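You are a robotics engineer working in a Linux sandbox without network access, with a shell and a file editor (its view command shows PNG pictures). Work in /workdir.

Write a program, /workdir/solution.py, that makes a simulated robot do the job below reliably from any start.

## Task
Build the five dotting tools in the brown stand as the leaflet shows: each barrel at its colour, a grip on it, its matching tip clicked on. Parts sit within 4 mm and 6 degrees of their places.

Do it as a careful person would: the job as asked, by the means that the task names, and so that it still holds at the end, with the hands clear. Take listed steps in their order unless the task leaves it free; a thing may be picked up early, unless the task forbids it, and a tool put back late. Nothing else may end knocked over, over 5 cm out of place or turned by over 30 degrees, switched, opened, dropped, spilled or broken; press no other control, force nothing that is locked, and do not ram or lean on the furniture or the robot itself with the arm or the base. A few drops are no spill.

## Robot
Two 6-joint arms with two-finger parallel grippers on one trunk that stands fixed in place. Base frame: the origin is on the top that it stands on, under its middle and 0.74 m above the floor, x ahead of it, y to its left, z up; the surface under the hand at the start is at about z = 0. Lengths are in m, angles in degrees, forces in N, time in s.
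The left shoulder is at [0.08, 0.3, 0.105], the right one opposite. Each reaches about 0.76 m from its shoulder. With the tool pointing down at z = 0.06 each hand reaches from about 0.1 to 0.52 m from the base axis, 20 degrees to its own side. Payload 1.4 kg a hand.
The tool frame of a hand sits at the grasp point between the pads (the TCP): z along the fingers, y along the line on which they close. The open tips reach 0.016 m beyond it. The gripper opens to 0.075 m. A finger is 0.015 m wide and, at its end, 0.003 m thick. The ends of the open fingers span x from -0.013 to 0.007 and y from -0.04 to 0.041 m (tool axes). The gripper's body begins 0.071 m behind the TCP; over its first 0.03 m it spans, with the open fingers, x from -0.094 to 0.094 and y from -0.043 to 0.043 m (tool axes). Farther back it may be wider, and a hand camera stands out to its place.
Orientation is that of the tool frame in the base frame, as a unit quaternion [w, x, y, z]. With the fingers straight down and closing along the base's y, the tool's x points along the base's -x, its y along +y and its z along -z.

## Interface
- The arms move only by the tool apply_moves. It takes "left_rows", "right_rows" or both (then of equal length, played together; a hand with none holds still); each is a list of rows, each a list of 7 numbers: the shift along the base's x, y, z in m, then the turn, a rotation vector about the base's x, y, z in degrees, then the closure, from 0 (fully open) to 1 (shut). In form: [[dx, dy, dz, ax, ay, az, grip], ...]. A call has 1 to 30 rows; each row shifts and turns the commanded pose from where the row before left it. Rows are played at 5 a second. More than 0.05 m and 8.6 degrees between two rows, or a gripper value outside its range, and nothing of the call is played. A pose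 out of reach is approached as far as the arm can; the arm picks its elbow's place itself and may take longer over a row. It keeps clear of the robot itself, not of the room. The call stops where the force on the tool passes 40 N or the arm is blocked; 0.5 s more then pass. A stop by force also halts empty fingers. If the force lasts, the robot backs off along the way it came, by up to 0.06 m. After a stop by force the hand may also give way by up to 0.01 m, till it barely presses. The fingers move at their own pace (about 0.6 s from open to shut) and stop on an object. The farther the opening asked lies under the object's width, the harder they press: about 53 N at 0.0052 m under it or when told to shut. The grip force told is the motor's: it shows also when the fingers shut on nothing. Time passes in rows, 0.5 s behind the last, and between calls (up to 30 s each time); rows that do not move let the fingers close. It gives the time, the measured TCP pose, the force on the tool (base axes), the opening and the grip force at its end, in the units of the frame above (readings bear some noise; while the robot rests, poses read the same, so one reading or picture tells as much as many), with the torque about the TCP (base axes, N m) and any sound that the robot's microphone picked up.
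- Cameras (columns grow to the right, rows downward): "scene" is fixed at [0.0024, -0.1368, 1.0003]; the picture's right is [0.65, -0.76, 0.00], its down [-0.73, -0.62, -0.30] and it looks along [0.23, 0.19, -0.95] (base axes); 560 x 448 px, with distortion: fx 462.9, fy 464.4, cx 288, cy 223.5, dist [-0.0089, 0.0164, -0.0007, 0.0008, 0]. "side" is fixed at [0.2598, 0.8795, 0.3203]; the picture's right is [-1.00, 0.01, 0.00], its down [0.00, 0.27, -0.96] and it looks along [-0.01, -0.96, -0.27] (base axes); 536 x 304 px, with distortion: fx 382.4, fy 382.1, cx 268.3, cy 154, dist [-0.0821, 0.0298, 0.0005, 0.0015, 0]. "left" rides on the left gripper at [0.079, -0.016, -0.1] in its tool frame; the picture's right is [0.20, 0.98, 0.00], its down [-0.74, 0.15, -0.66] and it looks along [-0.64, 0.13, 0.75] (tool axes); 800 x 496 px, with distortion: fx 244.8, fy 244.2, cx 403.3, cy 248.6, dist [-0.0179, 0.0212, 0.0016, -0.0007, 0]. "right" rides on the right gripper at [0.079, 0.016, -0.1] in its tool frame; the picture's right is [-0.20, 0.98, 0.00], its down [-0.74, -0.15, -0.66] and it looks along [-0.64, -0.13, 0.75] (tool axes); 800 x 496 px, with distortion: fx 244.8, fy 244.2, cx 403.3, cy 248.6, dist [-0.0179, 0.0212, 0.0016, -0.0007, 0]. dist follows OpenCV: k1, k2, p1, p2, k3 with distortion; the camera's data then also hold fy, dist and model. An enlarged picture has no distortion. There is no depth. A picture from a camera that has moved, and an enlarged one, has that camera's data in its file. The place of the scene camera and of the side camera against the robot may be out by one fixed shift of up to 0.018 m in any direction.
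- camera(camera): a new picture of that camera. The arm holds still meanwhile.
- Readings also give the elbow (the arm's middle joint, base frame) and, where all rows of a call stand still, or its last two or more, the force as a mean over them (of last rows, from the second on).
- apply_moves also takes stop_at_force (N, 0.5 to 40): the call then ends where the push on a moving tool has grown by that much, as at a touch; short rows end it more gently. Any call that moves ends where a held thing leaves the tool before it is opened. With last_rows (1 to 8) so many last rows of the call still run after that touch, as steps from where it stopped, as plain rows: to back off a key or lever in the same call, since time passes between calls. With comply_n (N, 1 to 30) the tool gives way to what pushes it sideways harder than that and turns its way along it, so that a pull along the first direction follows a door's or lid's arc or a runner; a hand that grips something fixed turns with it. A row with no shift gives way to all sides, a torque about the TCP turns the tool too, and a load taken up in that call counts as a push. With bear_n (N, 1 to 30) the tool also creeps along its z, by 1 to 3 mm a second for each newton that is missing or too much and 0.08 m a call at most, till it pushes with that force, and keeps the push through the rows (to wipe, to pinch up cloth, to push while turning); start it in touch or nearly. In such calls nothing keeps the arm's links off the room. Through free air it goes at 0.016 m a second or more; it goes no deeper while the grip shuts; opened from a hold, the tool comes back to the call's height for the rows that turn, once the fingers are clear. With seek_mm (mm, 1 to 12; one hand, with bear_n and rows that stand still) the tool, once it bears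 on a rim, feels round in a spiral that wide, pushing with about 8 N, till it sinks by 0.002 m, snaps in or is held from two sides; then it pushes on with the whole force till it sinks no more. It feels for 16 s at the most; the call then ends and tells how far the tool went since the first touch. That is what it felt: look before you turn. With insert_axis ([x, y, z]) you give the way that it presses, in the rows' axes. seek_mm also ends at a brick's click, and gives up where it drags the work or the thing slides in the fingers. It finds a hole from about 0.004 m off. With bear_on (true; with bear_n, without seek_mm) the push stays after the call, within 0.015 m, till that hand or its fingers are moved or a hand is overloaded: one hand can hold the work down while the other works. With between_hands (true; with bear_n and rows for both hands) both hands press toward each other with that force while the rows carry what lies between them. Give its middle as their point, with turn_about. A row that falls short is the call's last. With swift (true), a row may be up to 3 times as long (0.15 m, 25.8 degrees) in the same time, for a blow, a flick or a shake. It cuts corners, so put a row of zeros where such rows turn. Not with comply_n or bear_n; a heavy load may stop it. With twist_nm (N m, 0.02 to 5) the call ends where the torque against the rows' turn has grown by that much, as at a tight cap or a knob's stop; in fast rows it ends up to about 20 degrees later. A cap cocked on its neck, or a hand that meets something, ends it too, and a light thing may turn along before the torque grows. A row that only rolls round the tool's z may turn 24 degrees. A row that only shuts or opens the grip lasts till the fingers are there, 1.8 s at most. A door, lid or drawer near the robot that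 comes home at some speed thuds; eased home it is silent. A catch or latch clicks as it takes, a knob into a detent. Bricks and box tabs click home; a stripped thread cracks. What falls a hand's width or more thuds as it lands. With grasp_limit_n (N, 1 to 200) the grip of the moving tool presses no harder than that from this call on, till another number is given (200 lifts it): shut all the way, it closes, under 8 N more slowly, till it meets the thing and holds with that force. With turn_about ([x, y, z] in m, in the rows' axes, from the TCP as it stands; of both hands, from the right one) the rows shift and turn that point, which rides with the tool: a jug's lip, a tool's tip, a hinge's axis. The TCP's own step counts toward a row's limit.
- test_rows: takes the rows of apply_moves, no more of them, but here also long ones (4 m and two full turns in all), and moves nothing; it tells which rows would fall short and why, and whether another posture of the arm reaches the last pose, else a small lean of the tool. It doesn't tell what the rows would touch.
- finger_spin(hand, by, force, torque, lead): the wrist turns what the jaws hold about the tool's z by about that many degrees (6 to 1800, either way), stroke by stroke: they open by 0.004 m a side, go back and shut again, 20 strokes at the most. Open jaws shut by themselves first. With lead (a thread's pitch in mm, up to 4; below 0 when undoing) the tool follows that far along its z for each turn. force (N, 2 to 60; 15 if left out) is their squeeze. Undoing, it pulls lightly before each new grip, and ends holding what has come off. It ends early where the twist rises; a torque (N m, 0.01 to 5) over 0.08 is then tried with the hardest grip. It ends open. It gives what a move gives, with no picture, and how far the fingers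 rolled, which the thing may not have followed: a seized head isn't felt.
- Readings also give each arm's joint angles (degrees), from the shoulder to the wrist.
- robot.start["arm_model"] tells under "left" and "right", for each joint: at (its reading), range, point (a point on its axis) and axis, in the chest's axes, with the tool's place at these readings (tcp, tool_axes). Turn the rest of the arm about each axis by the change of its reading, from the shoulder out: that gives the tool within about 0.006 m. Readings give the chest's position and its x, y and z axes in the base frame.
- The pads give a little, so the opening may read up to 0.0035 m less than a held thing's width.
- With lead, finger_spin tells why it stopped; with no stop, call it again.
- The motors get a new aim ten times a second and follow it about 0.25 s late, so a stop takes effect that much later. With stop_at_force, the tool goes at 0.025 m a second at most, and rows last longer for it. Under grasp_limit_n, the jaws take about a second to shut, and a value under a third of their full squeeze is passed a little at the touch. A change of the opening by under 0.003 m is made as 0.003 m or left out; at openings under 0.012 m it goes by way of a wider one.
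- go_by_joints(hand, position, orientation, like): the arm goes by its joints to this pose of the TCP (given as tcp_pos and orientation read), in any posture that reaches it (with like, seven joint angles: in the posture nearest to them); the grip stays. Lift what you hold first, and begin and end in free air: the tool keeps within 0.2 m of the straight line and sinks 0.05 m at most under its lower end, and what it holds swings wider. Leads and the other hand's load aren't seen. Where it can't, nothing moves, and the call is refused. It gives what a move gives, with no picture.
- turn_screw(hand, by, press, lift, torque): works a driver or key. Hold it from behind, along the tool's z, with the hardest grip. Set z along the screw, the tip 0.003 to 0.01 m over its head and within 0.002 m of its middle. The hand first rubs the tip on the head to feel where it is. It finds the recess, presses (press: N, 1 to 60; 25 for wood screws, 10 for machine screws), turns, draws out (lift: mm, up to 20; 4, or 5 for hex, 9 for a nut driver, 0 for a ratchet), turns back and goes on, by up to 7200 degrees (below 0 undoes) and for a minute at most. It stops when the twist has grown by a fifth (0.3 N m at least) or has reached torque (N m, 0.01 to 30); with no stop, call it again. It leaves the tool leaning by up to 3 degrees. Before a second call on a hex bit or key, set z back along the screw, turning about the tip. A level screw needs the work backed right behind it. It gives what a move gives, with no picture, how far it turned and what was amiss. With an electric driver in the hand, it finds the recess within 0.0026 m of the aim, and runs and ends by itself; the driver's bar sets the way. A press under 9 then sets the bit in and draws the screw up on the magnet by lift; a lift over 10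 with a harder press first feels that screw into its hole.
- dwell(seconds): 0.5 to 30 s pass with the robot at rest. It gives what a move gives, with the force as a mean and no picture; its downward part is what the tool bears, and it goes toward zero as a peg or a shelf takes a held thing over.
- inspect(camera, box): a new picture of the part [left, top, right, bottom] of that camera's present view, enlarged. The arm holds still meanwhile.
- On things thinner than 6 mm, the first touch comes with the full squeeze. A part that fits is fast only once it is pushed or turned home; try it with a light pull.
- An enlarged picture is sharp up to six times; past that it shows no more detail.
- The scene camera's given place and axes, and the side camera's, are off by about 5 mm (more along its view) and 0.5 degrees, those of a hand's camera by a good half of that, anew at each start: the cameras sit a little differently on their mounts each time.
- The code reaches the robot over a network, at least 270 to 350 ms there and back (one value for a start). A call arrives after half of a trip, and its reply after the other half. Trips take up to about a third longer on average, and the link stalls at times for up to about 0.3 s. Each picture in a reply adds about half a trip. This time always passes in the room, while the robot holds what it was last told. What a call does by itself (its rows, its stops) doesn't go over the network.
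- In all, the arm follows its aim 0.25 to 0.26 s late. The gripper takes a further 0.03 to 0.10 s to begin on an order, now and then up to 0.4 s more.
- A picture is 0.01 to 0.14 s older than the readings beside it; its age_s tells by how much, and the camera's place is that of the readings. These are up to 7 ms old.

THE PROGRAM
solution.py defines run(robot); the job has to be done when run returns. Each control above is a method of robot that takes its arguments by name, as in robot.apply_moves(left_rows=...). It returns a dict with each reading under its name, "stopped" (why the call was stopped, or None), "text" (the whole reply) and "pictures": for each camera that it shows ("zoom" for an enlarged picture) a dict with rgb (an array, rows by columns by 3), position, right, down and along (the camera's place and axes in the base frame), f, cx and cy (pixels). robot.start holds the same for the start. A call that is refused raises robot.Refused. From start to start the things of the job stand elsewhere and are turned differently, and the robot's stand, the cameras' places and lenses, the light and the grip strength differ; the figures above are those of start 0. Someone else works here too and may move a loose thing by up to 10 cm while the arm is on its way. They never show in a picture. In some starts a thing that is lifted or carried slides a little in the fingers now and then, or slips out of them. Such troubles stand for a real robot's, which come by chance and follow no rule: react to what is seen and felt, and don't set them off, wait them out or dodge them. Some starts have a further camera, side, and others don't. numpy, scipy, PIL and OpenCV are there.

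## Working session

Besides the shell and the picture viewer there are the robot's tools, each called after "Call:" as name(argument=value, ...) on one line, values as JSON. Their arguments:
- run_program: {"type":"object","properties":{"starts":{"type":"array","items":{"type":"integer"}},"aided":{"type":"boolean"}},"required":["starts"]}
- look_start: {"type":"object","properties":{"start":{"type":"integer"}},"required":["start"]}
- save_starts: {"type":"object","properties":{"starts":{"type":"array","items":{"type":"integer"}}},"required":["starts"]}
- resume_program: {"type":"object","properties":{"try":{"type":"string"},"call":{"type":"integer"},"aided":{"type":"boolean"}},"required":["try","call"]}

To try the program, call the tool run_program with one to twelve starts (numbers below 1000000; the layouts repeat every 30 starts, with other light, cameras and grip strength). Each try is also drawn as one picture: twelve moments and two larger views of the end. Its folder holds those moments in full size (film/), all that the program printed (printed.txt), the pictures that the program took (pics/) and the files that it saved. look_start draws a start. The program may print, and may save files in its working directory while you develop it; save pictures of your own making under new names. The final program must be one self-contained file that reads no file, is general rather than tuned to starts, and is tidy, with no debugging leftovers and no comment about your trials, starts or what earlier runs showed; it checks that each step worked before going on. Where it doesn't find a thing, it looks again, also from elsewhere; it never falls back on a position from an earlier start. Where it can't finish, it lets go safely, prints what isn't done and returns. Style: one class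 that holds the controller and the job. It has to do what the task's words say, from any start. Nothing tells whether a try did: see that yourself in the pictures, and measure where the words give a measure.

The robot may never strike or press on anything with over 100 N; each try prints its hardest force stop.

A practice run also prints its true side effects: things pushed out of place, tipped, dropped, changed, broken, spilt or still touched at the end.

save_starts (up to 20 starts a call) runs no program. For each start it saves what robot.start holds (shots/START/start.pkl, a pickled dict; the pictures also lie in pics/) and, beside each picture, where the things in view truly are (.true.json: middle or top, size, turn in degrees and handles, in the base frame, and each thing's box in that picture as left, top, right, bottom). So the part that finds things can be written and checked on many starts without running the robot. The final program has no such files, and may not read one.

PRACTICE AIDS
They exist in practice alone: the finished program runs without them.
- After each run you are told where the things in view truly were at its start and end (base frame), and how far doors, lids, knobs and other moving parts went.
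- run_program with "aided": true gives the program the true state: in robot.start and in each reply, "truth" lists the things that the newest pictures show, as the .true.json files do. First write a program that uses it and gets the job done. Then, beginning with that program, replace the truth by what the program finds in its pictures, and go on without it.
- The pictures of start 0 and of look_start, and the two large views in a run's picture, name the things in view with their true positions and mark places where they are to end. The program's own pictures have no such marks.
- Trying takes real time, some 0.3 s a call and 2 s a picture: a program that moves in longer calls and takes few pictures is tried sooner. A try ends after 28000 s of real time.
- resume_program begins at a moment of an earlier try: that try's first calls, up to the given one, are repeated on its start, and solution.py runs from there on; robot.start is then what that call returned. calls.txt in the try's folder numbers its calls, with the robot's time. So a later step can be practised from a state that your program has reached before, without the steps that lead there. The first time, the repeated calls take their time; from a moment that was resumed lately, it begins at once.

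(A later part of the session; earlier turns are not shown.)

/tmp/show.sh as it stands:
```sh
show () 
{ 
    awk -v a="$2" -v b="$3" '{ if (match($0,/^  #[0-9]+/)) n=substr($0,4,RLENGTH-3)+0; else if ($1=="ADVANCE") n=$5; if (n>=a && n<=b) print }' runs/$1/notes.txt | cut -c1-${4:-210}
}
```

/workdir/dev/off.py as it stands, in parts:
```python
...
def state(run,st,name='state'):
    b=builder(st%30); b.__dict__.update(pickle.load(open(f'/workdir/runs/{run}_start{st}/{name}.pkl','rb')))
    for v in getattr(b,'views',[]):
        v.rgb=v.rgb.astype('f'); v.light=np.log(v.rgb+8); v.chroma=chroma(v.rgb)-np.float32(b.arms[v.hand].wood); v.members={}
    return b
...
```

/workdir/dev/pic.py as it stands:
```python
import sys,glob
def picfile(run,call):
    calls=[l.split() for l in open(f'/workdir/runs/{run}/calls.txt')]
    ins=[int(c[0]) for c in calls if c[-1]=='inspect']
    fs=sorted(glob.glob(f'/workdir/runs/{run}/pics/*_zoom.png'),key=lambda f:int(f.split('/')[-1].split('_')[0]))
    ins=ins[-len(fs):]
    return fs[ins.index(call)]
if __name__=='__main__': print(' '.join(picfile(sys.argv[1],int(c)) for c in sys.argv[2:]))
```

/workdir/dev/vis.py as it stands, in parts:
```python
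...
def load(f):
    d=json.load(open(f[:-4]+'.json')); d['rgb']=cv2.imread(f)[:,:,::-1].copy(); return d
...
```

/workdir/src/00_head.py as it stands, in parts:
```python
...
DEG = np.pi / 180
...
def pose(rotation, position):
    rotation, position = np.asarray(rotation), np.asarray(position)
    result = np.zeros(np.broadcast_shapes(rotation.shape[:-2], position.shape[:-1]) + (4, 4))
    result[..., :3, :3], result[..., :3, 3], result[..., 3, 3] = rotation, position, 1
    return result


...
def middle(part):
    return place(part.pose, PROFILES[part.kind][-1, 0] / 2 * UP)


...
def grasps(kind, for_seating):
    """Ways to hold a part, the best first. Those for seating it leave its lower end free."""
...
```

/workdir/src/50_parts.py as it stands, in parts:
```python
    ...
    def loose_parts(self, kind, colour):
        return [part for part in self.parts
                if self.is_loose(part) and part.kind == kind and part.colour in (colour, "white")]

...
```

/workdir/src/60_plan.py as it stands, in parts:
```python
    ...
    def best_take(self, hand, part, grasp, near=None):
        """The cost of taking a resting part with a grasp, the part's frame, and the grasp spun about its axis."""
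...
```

View /workdir/v/a.png

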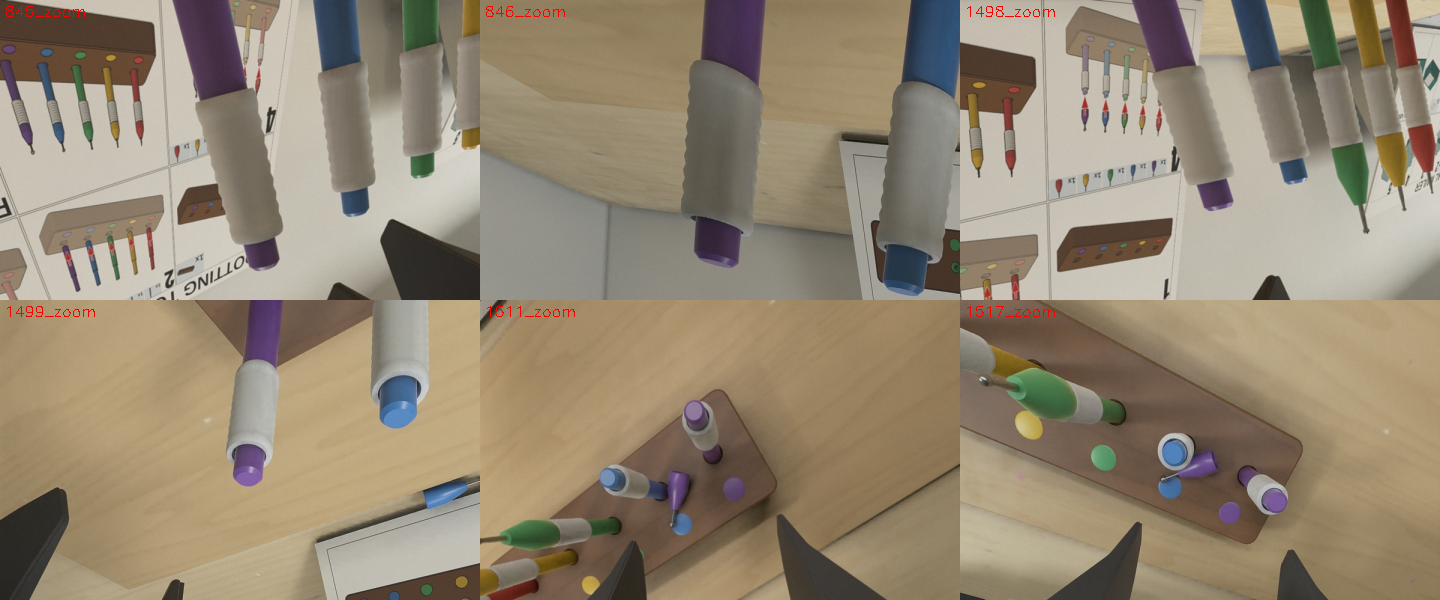

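```bash
cd /workdir && . /tmp/show.sh; show 026_start18 46 66 170 | grep -v "^  #\|fit[0-9]" | cut -c1-150; echo ...; show 026_start18 200 230 170 | grep -v "^  #\|fit[0-9]" | cut -c1-150; echo ...;  show 026_start18 1085 1285 170 | grep -v "^  #\|fit[0-9]\|detect pic\|truly\|no hand\|ADVANCE" | cut -c1-150; grep -n "thud\|force passed\|blocked" runs/026_start18/notes.txt | awk '{print $2}' | tr '\n' ' '
```

```text
  detect pic 48 whg:0.90 whg:0.84 grt:1.00 ret:0.99 blt:1.00 whg:0.91 whg:0.94 put:0.75 yet:0.98 whg:0.90 grb:0.89 blb:0.95 yeb:0.96 pub:0.90 reb:0.91
  in hand: pitch 84.9 depth 8.4 (7.0) height 86.9 (87.0)
ADVANCE barrel purple call 54
DROP purple barrel row 11 of 22 at [387.97  39.61 156.08]
SETBACK 56 the purple barrel slipped out of the fingers
  detect pic 62 pub:0.96 whg:0.90 whg:0.84 grt:1.00 ret:0.99 blt:1.00 whg:0.91 whg:0.94 put:0.75 yet:0.98 whg:0.90 grb:0.89 blb:0.95 yeb:0.96 reb:0.91
    truly purple tool barrel [125.  58. -34.] tilt 90 yaw 80.0
ADVANCE barrel purple call 62
TAKE left purple barrel [388.32  66.44  14.4 ] [ 0.99 -0.17 -0.01] cost 1.13 grasp pitch 103 STAGED
  detect pic 65 pub:0.95 whg:0.90 whg:0.84 grt:1.00 ret:0.99 blt:1.00 whg:0.91 whg:0.94 put:0.75 yet:0.98 whg:0.90 grb:0.89 blb:0.95 yeb:0.96 reb:0.91
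    truly purple tool barrel [125.  58. -34.] tilt 90 yaw 80.0
  REPLAN
ADVANCE barrel purple call 65
SETBACK 65 no hand can get at a barrel for the purple tool
...
  >> off [-0.14 -0.5  25.83] tilt [-0.3   0.49] seat [263.04 -36.22  17.62] [ 0.21 -0.12] sup [[0.87, 0.84], [0.79, 0.93]] sd [0.2  0.37 0.16]
  >> off [-0.25 -0.23  0.31] tilt [ 0.39 -0.01] seat [263.27 -37.18  17.79] [ 0.1  -0.14] sup [[0.87, 1.0], [0.89, 0.93]] sd [0.24 0.37 0.07]
ADVANCE barrel green call 209
TAKE left green barrel [267.37 189.13  25.15] [ 1.   -0.01  0.01] cost 0.81 grasp pitch 78 direct
  detect pic 212 pub:0.97 whg:0.90 whg:0.84 grt:1.00 ret:0.99 blt:1.00 whg:0.91 whg:0.94 put:0.75 yet:0.98 whg:0.86 grb:0.89 yeb:0.92 reb:0.96
  in hand: pitch 77.9 depth 6.7 (7.0) height 86.6 (87.0)
ADVANCE barrel green call 218
DROP green barrel row 10 of 17 at [373.13  96.72 145.59]
SETBACK 220 the green barrel slipped out of the fingers
  detect pic 226 grb:0.96 pub:0.96 whg:0.90 whg:0.84 grt:1.00 ret:0.99 blt:1.00 whg:0.91 whg:0.94 put:0.75 yet:0.98 whg:0.86 yeb:0.92 reb:0.96
    truly green tool barrel [144. 132. -34.] tilt 90 yaw 72.0
ADVANCE barrel green call 226
TAKE left green barrel [405.58 141.09  14.73] [ 0.95 -0.3   0.01] cost 0.82 grasp pitch 90 STAGED
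  detect pic 229 grb:0.92 pub:0.96 whg:0.90 whg:0.84 grt:1.00 ret:0.99 blt:1.00 whg:0.91 whg:0.94 put:0.75 yet:0.98 whg:0.86 yeb:0.92 reb:0.96
    truly green tool barrel [144. 132. -34.] tilt 90 yaw 72.0
  REPLAN
ADVANCE barrel green call 229
SETBACK 229 no hand can get at a barrel for the green tool
...
TAKE left green barrel [421.9  160.11  14.5 ] [ 0.91 -0.42  0.01] cost 1.07 grasp pitch 90 STAGED
  REPLAN
TAKE left green barrel [420.74 158.53  14.21] [ 0.91 -0.42  0.  ] cost 1.08 grasp pitch 90 STAGED
  REPLAN
TAKE right white grip [302.06  -9.1   56.41] [0.59 0.81 0.05] cost 2.68 grasp pitch 90 direct
  REPLAN
TAKE right white grip [235.49   3.85  15.67] [ 0.54  0.84 -0.  ] cost 4.53 grasp pitch 90 direct
  in hand: pitch 88.6 depth 3.4 (3.5) height 21.1 (20.0)
DROP white grip row 12 of 16 at [172.63  85.01 200.01]
SETBACK 1136 the white grip slipped out of the fingers
TAKE right white grip [ 360.99 -368.54   15.66] [-0.81  0.58 -0.  ] cost 2.75 grasp pitch 80 direct
  REPLAN
TAKE right white grip [ 359.12 -368.52   15.68] [-0.81  0.59 -0.  ] cost 2.74 grasp pitch 80 direct
  REPLAN
TAKE right white grip [ 359.41 -368.64   16.23] [-0.81  0.58  0.04] cost 2.81 grasp pitch 80 direct
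  REPLAN
TAKE left red tip [396.6  135.22  15.44] [-0.37 -0.91 -0.21] cost 0.3 grasp pitch 90 STAGED
  in hand: pitch 92.3 depth 6.2 (5.0) height 6.5 (8.0)
TAKE left red tip [191.52 298.6   16.05] [-0.    0.98 -0.21] cost 0.59 grasp pitch 72 direct
  in hand: pitch 73.1 depth 3.9 (4.0) height 9.5 (10.5)
  >> off [ 0.45 -1.96 26.28] tilt [-0.58 -0.49] seat [337.03 114.36 122.83] [ 0.34 -0.15] sup [[1.0, 0.65], [0.96, 1.0]] sd [0.55 0.31 0.19]
  >> off [-0.33  0.19 10.44] tilt [-0.26 -0.14] seat [337.41 114.54 122.28] [ 0.15 -0.23] sup [[0.9, 0.81], [0.92, 0.72]] sd [0.47 0.28 0.17]
  >> off [0.32 0.21 3.34] tilt [-1.5  -2.44] seat [339.53 114.31 123.18] [ 1.18 -0.45] sup [[0.92, 0.74], [0.79, 0.67]] sd [0.57 0.33 0.25]
  >> off [-0.13 -0.01  5.25] tilt [-2.94 -2.48] seat [337.36 114.72 123.19] [-0.2  -0.02] sup [[0.9, 1.0], [0.87, 1.0]] sd [0.44 0.25 0.06]
  >> off [-0.03 -0.04  4.29] tilt [-2.3  -2.16] seat [336.95 114.59 123.1 ] [ 0.3  -0.14] sup [[0.87, 0.76], [1.0, 0.81]] sd [0.51 0.23 0.43]
  >> off [ 0.22 -0.25  4.08] tilt [-2.08 -2.31] seat [337.07 114.59 123.21] [ 0.25 -0.25] sup [[0.8, 0.84], [0.91, 0.9]] sd [0.5  0.19 0.59]
  >> off [-0.02 -0.08 -1.9 ] tilt [-0.43 -0.07] seat [337.16 114.71 123.  ] [ 0.19 -0.1 ] sup [[0.98, 0.87], [1.0, 0.87]] sd [0.48 0.23 0.44]
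SETBACK 1280 the stand was not found
#300 #354 #401 #420 #542 #637 #742 #760 #809 #841 #955 #1135 
```

```bash
cd /workdir && . /tmp/show.sh; show 026_start18 1225 1282 200 | grep -v "fit[0-9]\|truly" | cut -c1-200 | head -70; show 026_start18 62 66 200; grep "seat \[" runs/026_start18/notes.txt | sed 's/.*seat \[/[/; s/sup.*//' | awk 'NR%6==0' | tr '\n' ' '
```

```text
  #1227 t=2789.1 l n=1 d=[ 1.1 -0.2  0.8] w=[1.4 2.8 0. ] g=1.00  p [338.3 121.  148.9] dr [1.3 2.3 0.3] F [-2.6, 1.6, -0.1] o 0.0127 59.9   
  #1228 t=2790.3 l n=2 d=[-0.9 -0.1 -3.4] w=[0.1 0.5 0. ] g=1.00  p [336.9 120.6 148.4] dr [-0.3  0.7 -0.4] F [0.1, -0.7, 5.1] o 0.0127 59.5   
  #1229 t=2791.7 l n=2 d=[ 0.5  0.3 -3.5] w=[ 0.3 -0.1 -0. ] g=1.00  p [336.7 120.9 146.2] dr [ 0.1 -0.1  0. ] F [0.7, -1.1, 12.0] o 0.0127 59.7   
  #1230 t=2793.0 l n=2 d=[ 0.7  0.  -3.5] w=[ 0.3  0.  -0. ] g=1.00  p [336.1 120.9 144.9] dr [ 0.5 -0.  -0.1] F [0.5, -0.4, 15.9] o 0.0127 59.3   
  #1231 t=2794.2 l n=2 d=[ 1.3  0.  -3.5] w=[-0.2  0.   0. ] g=1.00  p [337.8 121.  141.5] dr [-0.1  0.   0.1] F [0.5, -0.6, 13.9] o 0.0127 59.4  {'heard': 'snap'} 
  #1232 t=2795.5 l n=2 d=[-1.6 -0.2  9.7] w=[-0.5 -0.4  0. ] g=1.00  p [337.4 120.6 144.7] dr [-0.  -0.1  0. ] F [-1.8, 0.8, -0.2] o 0.0127 59.9   
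  #1233 t=2796.6 l n=1 d=[0. 0. 0.] w=[0. 0. 0.] g=0.65  p [336.7 121.3 144.4] dr [0. 0. 0.] F [1.7, 0.4, 0.3] o 0.0257 0.0   
  #1234 t=2798.6 l n=6 d=[-14.6   8.5  48.8] w=[-11.6 -20.4  -0.3] g=0.65  p [322.3 128.6 193.1] dr [-12.  -20.   -0.3] F [2.4, -1.1, 1.5] o 0.0257 0.1   
  >> off [-0.02 -0.08 -1.9 ] tilt [-0.43 -0.07] seat [337.16 114.71 123.  ] [ 0.19 -0.1 ] sup [[0.98, 0.87], [1.0, 0.87]] sd [0.48 0.23 0.44]
ADVANCE tip blue call 1236
SETBACK 1236 no hand can get at a tip for the blue tool
  #1237 t=2809.9 l n=24 d=[-97.7 -84.7  -0.6] w=[  49.7  -41.2 -143.1] g=0.65  p [225.3  43.9 192.5] dr [  55.   -17.3 -146.4] F [0.1, -1.9, 0.5] o 0.0257 0.0   
  #1239 t=2817.1 l n=27 d=[107.8 284.7  23.5] w=[-46.5 -16.  179.1] g=0.65  p [332.7 329.7 215.5] dr [  61.5   -2.8 -163.7] F [-0.5, 0.0, -1.0] o 0.0257 0.1   
  #1240 t=2822.4 r n=22 d=[-156.4   20.2   -9.7] w=[-116.4  -35.3   93.6] g=0.00  p [193.2  51.5 173.9] dr [-103.   -58.9   95.2] F [0.1, -3.1, -1.9] o 0.0749 0.0   
  #1242 t=2824.9 l n=1 d=[0. 0. 0.] w=[0. 0. 0.] g=0.00  p [332.5 329.2 215.7] dr [0.2 0.  0.3] F [0.0, 0.7, 0.4] o 0.0749 0.0   
  #1243 t=2828.9 l n=15 d=[  89.2 -217.3  -76.9] w=[-45.4  54.1  73.3] g=0.00  p [420.4 112.7 138.7] dr [-39.5  45.6  81.5] F [-1.6, 0.2, -0.3] o 0.0749 0.2   
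  detect pic 1244 blt:1.00 whg:0.85 grt:0.99 grb:0.91 put:0.84
ADVANCE tip blue call 1244
SETBACK 1244 no hand can get at a tip for the blue tool
  #1245 t=2840.7 r n=25 d=[ 136.3 -383.9   55.4] w=[  63.8    1.9 -175.2] g=0.00  p [ 329.7 -332.9  229.1] dr [-74.3  -9.  157.2] F [0.6, 0.0, 2.4] o 0.0749 0.1   
  #1246 t=2846.4 l n=20 d=[ -7.2  47.7 134.9] w=[ 66.5 -69.8 -97.6] g=0.00  p [414.6 158.9 274.2] dr [  56.5  -57.7 -110.7] F [-0.1, -0.3, 1.4] o 0.0749 0.1   
  #1247 t=2851.1 l n=19 d=[-171.  -102.7 -103.3] w=[  68.8   21.2 -124.6] g=0.00  p [243.9  57.6 170.3] dr [  70.6   12.9 -124.5] F [-0.1, 2.2, -0.1] o 0.0749 0.1   
  #1249 t=2857.6 l n=24 d=[ 89.2 271.   45.7] w=[-56.3  -8.4 165.6] g=0.00  p [332.9 328.7 216.1] dr [-63.4  -4.7 162.5] F [0.5, -0.9, 0.2] o 0.0749 0.0   
  #1250 t=2863.3 r n=24 d=[-116.  377.  -40.] w=[-57.5   4.2 167.3] g=0.00  p [213.6  44.5 189. ] dr [-69.7  -2.3 162.1] F [0.0, -2.4, -2.0] o 0.0749 0.0   
  #1252 t=2870.1 r n=24 d=[ 115.9 -376.8   40.5] w=[  57.6   -4.6 -167.3] g=0.00  p [ 329.3 -332.5  229.8] dr [  69.7    2.1 -162.1] F [0.9, -0.1, -0.5] o 0.0749 0.1   
  #1253 t=2875.9 l n=24 d=[  84.5 -304.2 -116.5] w=[  75.6   21.5 -145. ] g=0.00  p [416.7  23.4 100.6] dr [  72.9   12.4 -146.9] F [-0.4, -0.7, 1.3] o 0.0749 0.0   
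  detect pic 1254 blt:1.00 whg:0.85 grt:0.99 grb:0.93 put:0.84
ADVANCE tip blue call 1254
SETBACK 1254 no hand can get at a tip for the blue tool
  #1255 t=2883.5 l n=7 d=[-173.2   13.6   69.7] w=[ -0.7   6.3 -15.2] g=0.00  p [243.8  36.7 169.3] dr [ -0.4   6.  -15. ] F [1.2, -0.6, 0.6] o 0.0749 0.1   
  #1257 t=2889.9 l n=24 d=[ 89.3 291.9  46.7] w=[-62.1  -6.1 167.6] g=0.00  p [331.9 329.5 216.1] dr [-71.1  -3.8 163.5] F [1.5, -1.1, 0.8] o 0.0749 0.1   
  #1258 t=2895.8 r n=25 d=[-93.8 417.7 -61.2] w=[-62.7   1.4 171.2] g=0.00  p [235.   86.1 168.6] dr [  73.8    5.9 -162.2] F [-0.2, -2.7, -0.4] o 0.0749 0.0   
  #1260 t=2898.7 l n=6 d=[ -63.3 -125.3  -31.1] w=[  2.9  21.3 -15.6] g=0.00  p [269.3 204.3 185.6] dr [  2.5  21.8 -15. ] F [-1.0, 0.6, -2.3] o 0.0749 0.0   
  #1263 t=2906.1 r n=25 d=[  94.6 -418.5   60.8] w=[  62.3   -1.6 -171.3] g=0.00  p [ 329.5 -333.3  229. ] dr [-73.6  -6.1 162.4] F [2.3, 1.2, 1.3] o 0.0749 0.1   
  #1264 t=2911.9 l n=24 d=[ -31.2 -284.8  -33.4] w=[  46.3  -18.2 -155.4] g=0.00  p [238.4 -80.4 152.5] dr [  34.7   -3.4 -158.8] F [0.0, 4.5, -1.4] o 0.0749 0.0   
  #1266 t=2918.9 l n=26 d=[ 94.8 409.1  63.5] w=[-61.5   1.1 167. ] g=0.00  p [332.8 329.3 214.8] dr [-69.6  -1.9 163.1] F [1.6, -0.3, 1.2] o 0.0749 0.0   
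  #1267 t=2924.6 r n=24 d=[-97.8 327.9 -32.2] w=[-64.2   4.2 162. ] g=0.00  p [231.9  -5.5 196.9] dr [-76.3  -0.6 156.2] F [1.2, 2.3, 1.7] o 0.0749 0.1   
  #1269 t=2931.1 r n=24 d=[  97.6 -326.8   32.6] w=[  64.6   -4.4 -162. ] g=0.00  p [ 328.7 -332.8  229.6] dr [  76.5    0.4 -156.3] F [-1.0, 0.6, -1.9] o 0.0749 0.1   
  #1270 t=2938.4 l n=28 d=[ -50.4 -279.9  -73.7] w=[  76.4  -48.8 -153.7] g=0.00  p [282.9  48.4 141.6] dr [  81.5    2.7 -157.8] F [0.5, -1.7, 0.7] o 0.0749 0.1   
  #1272 t=2945.8 l n=26 d=[ 50.3 280.2  74.4] w=[-92.3   3.9 152.4] g=0.00  p [333.6 329.7 215.8] dr [-82.2  -2.7 157.9] F [2.4, -0.3, 1.7] o 0.0749 0.0   
  #1273 t=2951.5 r n=23 d=[-19.2 393.8 -43.2] w=[-75.8   6.5 150.2] g=0.00  p [310.3  62.7 186.5] dr [-86.2   5.2 144.4] F [-0.4, -3.2, -0.6] o 0.0749 0.1   
  #1275 t=2957.7 r n=23 d=[  19.2 -395.    43. ] w=[  75.7   -6.7 -150.6] g=0.00  p [ 328.9 -333.2  229.9] dr [  86.2   -5.3 -144.7] F [1.8, -0.1, 2.3] o 0.0749 0.0   
  #1276 t=2964.1 l n=27 d=[-142.6 -370.   -43.6] w=[  53.1   -1.2 -182.6] g=0.00  p [190.  -40.3 171.9] dr [-56.    4.  160.8] F [-0.6, 2.9, -0.3] o 0.0749 0.1   
  #1278 t=2971.2 l n=27 d=[143.2 368.9  44.1] w=[-42.7   8.4 185. ] g=0.00  p [333.9 327.8 216. ] dr [  55.5   -4.  -161.5] F [-2.3, 0.7, -2.6] o 0.0749 0.0   
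  #1279 t=2977.3 r n=26 d=[-158.5  345.2  -45.9] w=[-60.1  -1.2 178.8] g=0.00  p [171.3  12.  183.8] dr [  69.1    9.2 -156.9] F [-0.7, -1.6, -1.6] o 0.0749 0.0   
SETBACK 1280 the stand was not found
ADVANCE tip blue call 1280
  #1281 t=2984.1 r n=26 d=[ 158.2 -344.3   45.7] w=[  60.4    1.1 -178.7] g=0.00  p [ 328.8 -331.9  229.4] dr [-69.1  -9.6 157. ] F [1.4, 1.3, 1.7] o 0.0749 0.1   
  #1282 t=2990.1 l n=24 d=[  79.5 -280.8 -111.9] w=[  80.8    7.6 -137.7] g=0.00  p [412.9  47.  104.5] dr [  68.5   14.7 -142.8] F [-2.1, 2.5, -0.5] o 0.0749 0.0   
  detect pic 1283 blt:1.00 whg:0.85 grt:0.99 grb:0.92 put:0.84
SETBACK 1283 no hand can get at a tip for the blue tool
ADVANCE barrel purple call 62
TAKE left purple barrel [388.32  66.44  14.4 ] [ 0.99 -0.17 -0.01] cost 1.13 grasp pitch 103 STAGED
  #63 t=124.6 l n=1 d=[0. 0. 0.] w=[0. 0. 0.] g=0.73  p [331.7  33.6 125.4] dr [-0.1 -0.  -0. ] F [-0.3, 0.6, -0.3] o 0.0204 0.0   
  #64 t=129.7 l n=21 d=[ 87.3  33.7 -43.7] w=[-49.6  -0.3 146.6] g=0.73  p [419.7  66.7  82.5] dr [-45.6  -6.4 147.6] F [1.6, -1.2, 1.1] o 0.0204 0.0   
  detect pic 65 pub:0.95 whg:0.90 whg:0.84 grt:1.00 ret:0.99 blt:1.00 whg:0.91 whg:0.94 put:0.75 yet:0.98 whg:0.90 grb:0.89 blb:0.95 yeb:0.96 reb:0.91
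    truly purple tool barrel [125.  58. -34.] tilt 90 yaw 80.0
  REPLAN
ADVANCE barrel purple call 65
SETBACK 65 no hand can get at a barrel for the purple tool
  #66 t=138.9 l n=24 d=[-202.6  -37.2   94.1] w=[  36.7   -4.5 -172.7] g=0.73  p [217.4  28.7 175.6] dr [  37.    -1.8 -172.2] F [0.2, -0.6, -0.6] o 0.0204 0.1   
    fit4 pics [67] ['stand'] support [[1.0]] [ 0.27 -0.06  0.11] [ 0.06  0.   -0.07] 0.3s
[262.89 -36.03  17.73] [ 0.17 -0.1 ]  [263.1   52.69  18.56] [0.08 0.11]  [264.87  99.15  18.2 ] [0.08 0.1 ]  [265.43  99.16  92.88] [ 0.5  -0.04]  [263.68  53.83  92.72] [0.38 0.02]  [264.28 -39.55  92.35] [ 0.3  -0.02]  [309.12  56.13 123.18] [ 0.33 -0.41]  [319.53  89.94 122.94] [ 0.21 -0.37]  [282.93 -42.4   17.61] [-0.05  0.21]  [339.53 114.31 123.18] [ 1.18 -0.45]  [160.62  64.67  94.47] [0.49 0.09]  [194.52 -23.7  123.19] [ 0.02 -0.03]  
```

```bash
cd /workdir && cat > dev/g3.py <<'E'
exec(open('/workdir/dev/off.py').read())
for st in (62,65):
    b=state('026',18,f'st{st}')
    p=b.loose_parts('barrel','purple')[0]
    print(st,middle(p)*1000,p.pose[:3,:3].round(3),np.linalg.det(p.pose[:3,:3]),b.caution,[ (a.errors[:6]/DEG).round(1) for a in b.arms.values()])
    for g in grasps('barrel',False)[:6]:
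        print([b.best_take(h,p,g)[0] for h in b.arms])
E
python3 dev/g3.py; grep "\['stand'\]" runs/026_start18/notes.txt | cut -c1-130 | head -70
```

```text
62 [388.32  66.44  14.4 ] [[-0.01  0.17  0.99]
 [-0.    0.99 -0.17]
 [-1.   -0.   -0.01]] 1.0000000000000009 0 [array([ 0.3, -0.3, -0.1, -2.6,  0.9, -0.2]), array([-0.1,  0.1,  0.2,  2.8, -0.9,  4.6])]
[inf, inf]
[inf, inf]
[inf, inf]
[inf, inf]
[np.float64(1.2683346196247949), inf]
[inf, inf]
65 [391.63  67.15   5.8 ] [[ 0.01  0.17  0.99]
 [-0.01  0.99 -0.17]
 [-1.   -0.    0.01]] 1.0000000000000007 0 [array([ 0.3, -0.3, -0.1, -2.6,  0.9, -0.2]), array([-0.1,  0.1,  0.2,  2.8, -0.9,  4.6])]
[inf, inf]
[inf, inf]
[inf, inf]
[inf, inf]
[inf, inf]
[inf, inf]
    fit3 pics [59] ['stand'] support [[1.0]] [ 0.17 -0.11  0.15] [ 0.05 -0.   -0.14] 0.3s
    fit4 pics [67] ['stand'] support [[1.0]] [ 0.27 -0.06  0.11] [ 0.06  0.   -0.07] 0.3s
    fit5 pics [75] ['stand'] support [[1.0]] [0.14 0.04 0.15] [ 0.05 -0.01 -0.05] 0.3s
    fit6 pics [83] ['stand'] support [[1.0]] [0.12 0.04 0.05] [ 0.04 -0.    0.01] 0.3s
    fit7 pics [91] ['stand'] support [[1.0]] [0.25 0.01 0.42] [ 0.02 -0.01 -0.06] 0.3s
    fit8 pics [99] ['stand'] support [[1.0]] [0.2  0.03 0.37] [ 0.04  0.   -0.09] 0.3s
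    fit9 pics [107] ['stand'] support [[1.0]] [0.22 0.   0.15] [ 0.05 -0.   -0.12] 0.3s
    fit10 pics [115] ['stand'] support [[1.0]] [0.18 0.01 0.14] [ 0.04  0.02 -0.07] 0.3s
    fit11 pics [123] ['stand'] support [[1.0]] [0.16 0.09 0.11] [ 0.01  0.01 -0.02] 0.3s
    fit14 pics [140] ['stand'] support [[1.0]] [ 0.19 -0.22 -0.34] [ 0.11 -0.01 -0.1 ] 0.2s
    fit31 pics [223] ['stand'] support [[0.99]] [ 0.27 -0.06  0.01] [ 0.05  0.01 -0.09] 0.3s
    fit32 pics [231] ['stand'] support [[0.99]] [0.23 0.07 0.04] [ 0.08  0.01 -0.04] 0.3s
    fit33 pics [239] ['stand'] support [[1.0]] [ 0.18 -0.26 -0.23] [ 0.05 -0.   -0.16] 0.3s
    fit34 pics [247] ['stand'] support [[0.99]] [ 0.08  0.01 -0.07] [ 0.06 -0.02 -0.02] 0.3s
    fit35 pics [255] ['stand'] support [[1.0]] [ 0.13 -0.16 -0.25] [ 0.09 -0.01 -0.15] 0.4s
    fit36 pics [263] ['stand'] support [[0.99]] [0.21 0.07 0.07] [ 0.06  0.01 -0.09] 0.3s
    fit37 pics [271] ['stand'] support [[1.0]] [ 0.17 -0.12 -0.13] [ 0.08 -0.02 -0.14] 0.3s
    fit38 pics [279] ['stand'] support [[0.97]] [0.27 0.09 0.02] [0.   0.02 0.13] 0.4s
    fit39 pics [287] ['stand'] support [[0.98]] [ 0.37 -0.06 -0.04] [ 0.07  0.01 -0.15] 0.3s
    fit42 pics [304] ['stand'] support [[0.99]] [ 0.16 -0.32 -0.58] [ 0.1  -0.03 -0.13] 0.4s
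    fit43 pics [310] ['stand'] support [[0.98]] [-0.05  0.27  0.04] [ 0.02  0.02 -0.01] 0.4s
    fit53 pics [358] ['stand'] support [[1.0]] [ 0.19 -0.28 -0.38] [ 0.11 -0.02 -0.17] 0.3s
    fit63 pics [406] ['stand'] support [[1.0]] [ 0.11 -0.19 -0.23] [ 0.09 -0.02 -0.07] 0.3s
    fit66 pics [425] ['stand'] support [[0.98]] [ 0.16 -0.17 -0.37] [ 0.04 -0.01 -0.05] 0.4s
    fit76 pics [472] ['stand'] support [[1.0]] [ 0.02 -0.02 -0.26] [ 0.06 -0.01 -0.01] 0.3s
    fit79 pics [491] ['stand'] support [[0.96]] [ 0.12 -0.01 -0.02] [ 0.07  0.01 -0.14] 0.4s
    fit95 pics [560] ['stand'] support [[1.0]] [ 0.08 -0.18 -0.36] [ 0.09 -0.02 -0.06] 0.3s
    fit98 pics [580] ['stand'] support [[1.0]] [ 0.19 -0.   -0.05] [ 0.06 -0.01 -0.05] 0.4s
    fit110 pics [641] ['stand'] support [[0.98]] [0.   0.15 0.16] [0.02 0.01 0.01] 0.3s
    fit112 pics [653] ['stand'] support [[0.98]] [ 0.09 -0.08 -0.45] [-0.03 -0.01 -0.02] 0.3s
    fit113 pics [660] ['stand'] support [[0.99]] [ 0.04  0.02 -0.3 ] [-0.02 -0.01  0.  ] 0.3s
    fit114 pics [673] ['stand'] support [[0.99]] [ 0.04 -0.13 -0.34] [-0.   -0.02  0.01] 0.3s
    fit115 pics [680] ['stand'] support [[1.0]] [ 0.13  0.01 -0.29] [-0.   -0.01 -0.02] 0.3s
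    fit116 pics [695] ['stand'] support [[1.0]] [ 0.12  0.01 -0.32] [-0.   -0.02 -0.01] 0.3s
    fit117 pics [702] ['stand'] support [[0.98]] [ 0.03  0.07 -0.17] [-0.04  0.01 -0.02] 0.3s
    fit118 pics [713] ['stand'] support [[0.99]] [ 0.07  0.03 -0.12] [-0.02 -0.   -0.03] 0.3s
    fit122 pics [746] ['stand'] support [[1.0]] [ 0.03 -0.04 -0.37] [-0.   -0.02 -0.01] 0.3s
    fit129 pics [779] ['stand'] support [[0.99]] [-0.03  0.05 -0.22] [-0.02 -0.   -0.02] 0.3s
    fit134 pics [813] ['stand'] support [[1.0]] [ 0.04  0.05 -0.47] [-0.01 -0.01 -0.02] 0.3s
    fit139 pics [845] ['stand'] support [[1.0]] [-0.03 -0.06 -0.28] [-0.02 -0.   -0.05] 0.3s
    fit156 pics [942] ['stand'] support [[0.99]] [ 0.03 -0.1  -0.44] [-0.01 -0.01  0.01] 0.3s
    fit159 pics [958] ['stand'] support [[1.0]] [ 0.06 -0.02 -0.37] [-0.01 -0.02 -0.01] 0.3s
    fit162 pics [976] ['stand'] support [[0.99]] [ 0.09 -0.04 -0.35] [-0.   -0.02  0.01] 0.3s
    fit163 pics [984] ['stand'] support [[1.0]] [ 0.08  0.03 -0.21] [-0.01  0.   -0.  ] 0.3s
    fit164 pics [988] ['stand'] support [[1.0]] [ 0.03 -0.03 -0.26] [-0.   -0.01 -0.07] 0.3s
    fit165 pics [992] ['stand'] support [[1.0]] [ 0.13 -0.01 -0.43] [-0.01 -0.01 -0.03] 0.3s
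    fit166 pics [996] ['stand'] support [[1.0]] [ 0.03 -0.05 -0.33] [ 0.01 -0.02 -0.  ] 0.3s
    fit167 pics [1000] ['stand'] support [[1.0]] [ 0.09 -0.02 -0.52] [-0.02 -0.01 -0.01] 0.3s
    fit168 pics [1004] ['stand'] support [[1.0]] [ 0.07  0.07 -0.15] [-0.1   0.01 -0.  ] 0.3s
    fit182 pics [1038] ['stand'] support [[1.0]] [ 0.04  0.1  -0.32] [-0.01  0.   -0.03] 0.3s
    fit183 pics [1046] ['stand'] support [[1.0]] [ 0.02 -0.   -0.31] [ 0.   -0.   -0.02] 0.3s
    fit184 pics [1054] ['stand'] support [[1.0]] [ 0.08  0.06 -0.21] [-0.03  0.01 -0.02] 0.3s
    fit185 pics [1062] ['stand'] support [[1.0]] [ 0.01  0.04 -0.53] [-0.02 -0.01  0.  ] 0.3s
    fit186 pics [1070] ['stand'] support [[0.99]] [ 0.02 -0.05 -0.37] [ 0.   -0.01 -0.03] 0.3s
    fit187 pics [1084] ['stand'] support [[0.97]] [ 0.25  0.1  -0.02] [-0.05  0.16 -0.06] 0.3s
    fit188 pics [1089] ['stand'] support [[0.99]] [0.4  0.08 0.02] [-0.03  0.21  0.02] 0.3s
    fit189 pics [1099] ['stand'] support [[0.96]] [ 0.29  0.07 -0.05] [-0.02  0.13 -0.01] 0.3s
    fit190 pics [1114] ['stand'] support [[0.99]] [ 0.39 -0.04 -0.47] [-0.05  0.12  0.02] 0.3s
    fit193 pics [1141] ['stand'] support [[0.91]] [ 0.28  0.21 -0.28] [-0.02  0.16 -0.02] 0.3s
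    fit194 pics [1143] ['stand'] support [[0.94]] [ 0.35  0.1  -0.19] [-0.01  0.18 -0.01] 0.3s
    fit195 pics [1150] ['stand'] support [[0.97]] [ 0.29  0.12 -0.19] [-0.03  0.16 -0.02] 0.3s
    fit196 pics [1154] ['stand'] support [[0.92]] [ 0.35  0.06 -0.22] [-0.02  0.18 -0.05] 0.3s
    fit197 pics [1156] ['stand'] support [[0.92]] [ 0.34  0.15 -0.18] [-0.02  0.17  0.04] 0.3s
    fit198 pics [1158] ['stand'] support [[0.96]] [ 0.31  0.17 -0.15] [-0.03  0.16  0.03] 0.3s
    fit199 pics [1163] ['stand'] support [[0.93]] [ 0.35  0.09 -0.2 ] [-0.01  0.17  0.01] 0.3s
    fit200 pics [1167] ['stand'] support [[0.93]] [ 0.37  0.06 -0.18] [-0.02  0.18 -0.02] 0.3s
    fit201 pics [1172] ['stand'] support [[0.93]] [ 0.3   0.12 -0.19] [-0.02  0.18 -0.06] 0.3s
    fit213 pics [1241] ['stand'] support [[1.0]] [ 0.13  0.31 -0.18] [-0.04  0.12  0.1 ] 0.3s
    fit214 pics [1251] ['stand'] support [[1.0]] [ 0.31  0.22 -0.34] [-0.05  0.12 -0.01] 0.3s
    fit215 pics [1324] ['stand'] support [[0.98]] [-0.42 -0.77 -0.4 ] [-0.05  0.16  0.6 ] 0.3s
```

```bash
cd /workdir && cat > dev/s2.py <<'E'
import sys,glob,pickle,numpy as np
run=sys.argv[1]; last=None
for f in sorted(glob.glob(f'/workdir/runs/{run}/st*.pkl'),key=lambda f:int(f.split('/st')[-1][:-4])):
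    d=pickle.load(open(f,'rb')); P=d['stand'].pose; v=np.array([P[0,3]*1000,P[1,3]*1000,np.degrees(np.arctan2(P[1,0],P[0,0]))])
    if last is None or np.abs(v-last).max()>2.5: print(d['n'],v.round(1)); last=v
E
for s in 16 17 18 20 21 23; do echo $s $(python3 dev/s2.py 026_start$s); done
```

```text
16 45 [3.144e+02 6.900e+00 2.000e-01] 414 [316.1 11.8 1.1]
17 45 [ 2.64e+02 5.89e+01 -2.00e-01] 582 [263.2 56.4 -0.9] 610 [266.9 57.8 -0.9] 628 [263.8 57.7 -0.7] 674 [266.5 57.3 -0.9] 934 [263.5 56.5 -0.9] 1158 [266.2 56.9 -0.9] 1307 [263.4 56.1 -0.9] 1580 [264. 58.7 -0.7] 1670 [265.7 56. -0.9] 1674 [263. 56.2 -0.9] 1720 [265.8 57.7 -0.9]
18 45 [2.639e+02 8.200e+00 2.000e-01] 656 [295.5 11.5 -15. ] 816 [305.8 45.1 -14.4] 1087 [246.4 90.3 -74.4] 1668 [269.8 29.2 -55. ] 1752 [263.5 20.4 -55.4] 1776 [272.1 25.8 -54.7]
20 46 [3.136e+02 1.101e+02 1.000e-01] 1009 [317.8 112.1 3. ] 1642 [318.8 108.2 2.4] 2120 [318.6 110.8 2.4]
21 46 [ 3.144e+02 1.097e+02 -1.000e-01] 472 [317.1 109.3 -0.6] 757 [313.5 109.1 -2. ] 1500 [315.9 113.4 -2. ] 1529 [312.7 113.7 -0.9]
23 45 [ 2.641e+02 1.095e+02 -1.000e-01] 220 [261.5 109.2 -0.4] 728 [342.6 89.8 10.6] 767 [347.5 88.7 10.6] 830 [346. 86.1 10.2] 884 [348.6 88.6 11. ] 927 [343.4 89.2 11. ] 1130 [346.7 86.9 10.1] 1162 [345.9 89.4 10.1] 1217 [346.2 86.4 10.1]
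```

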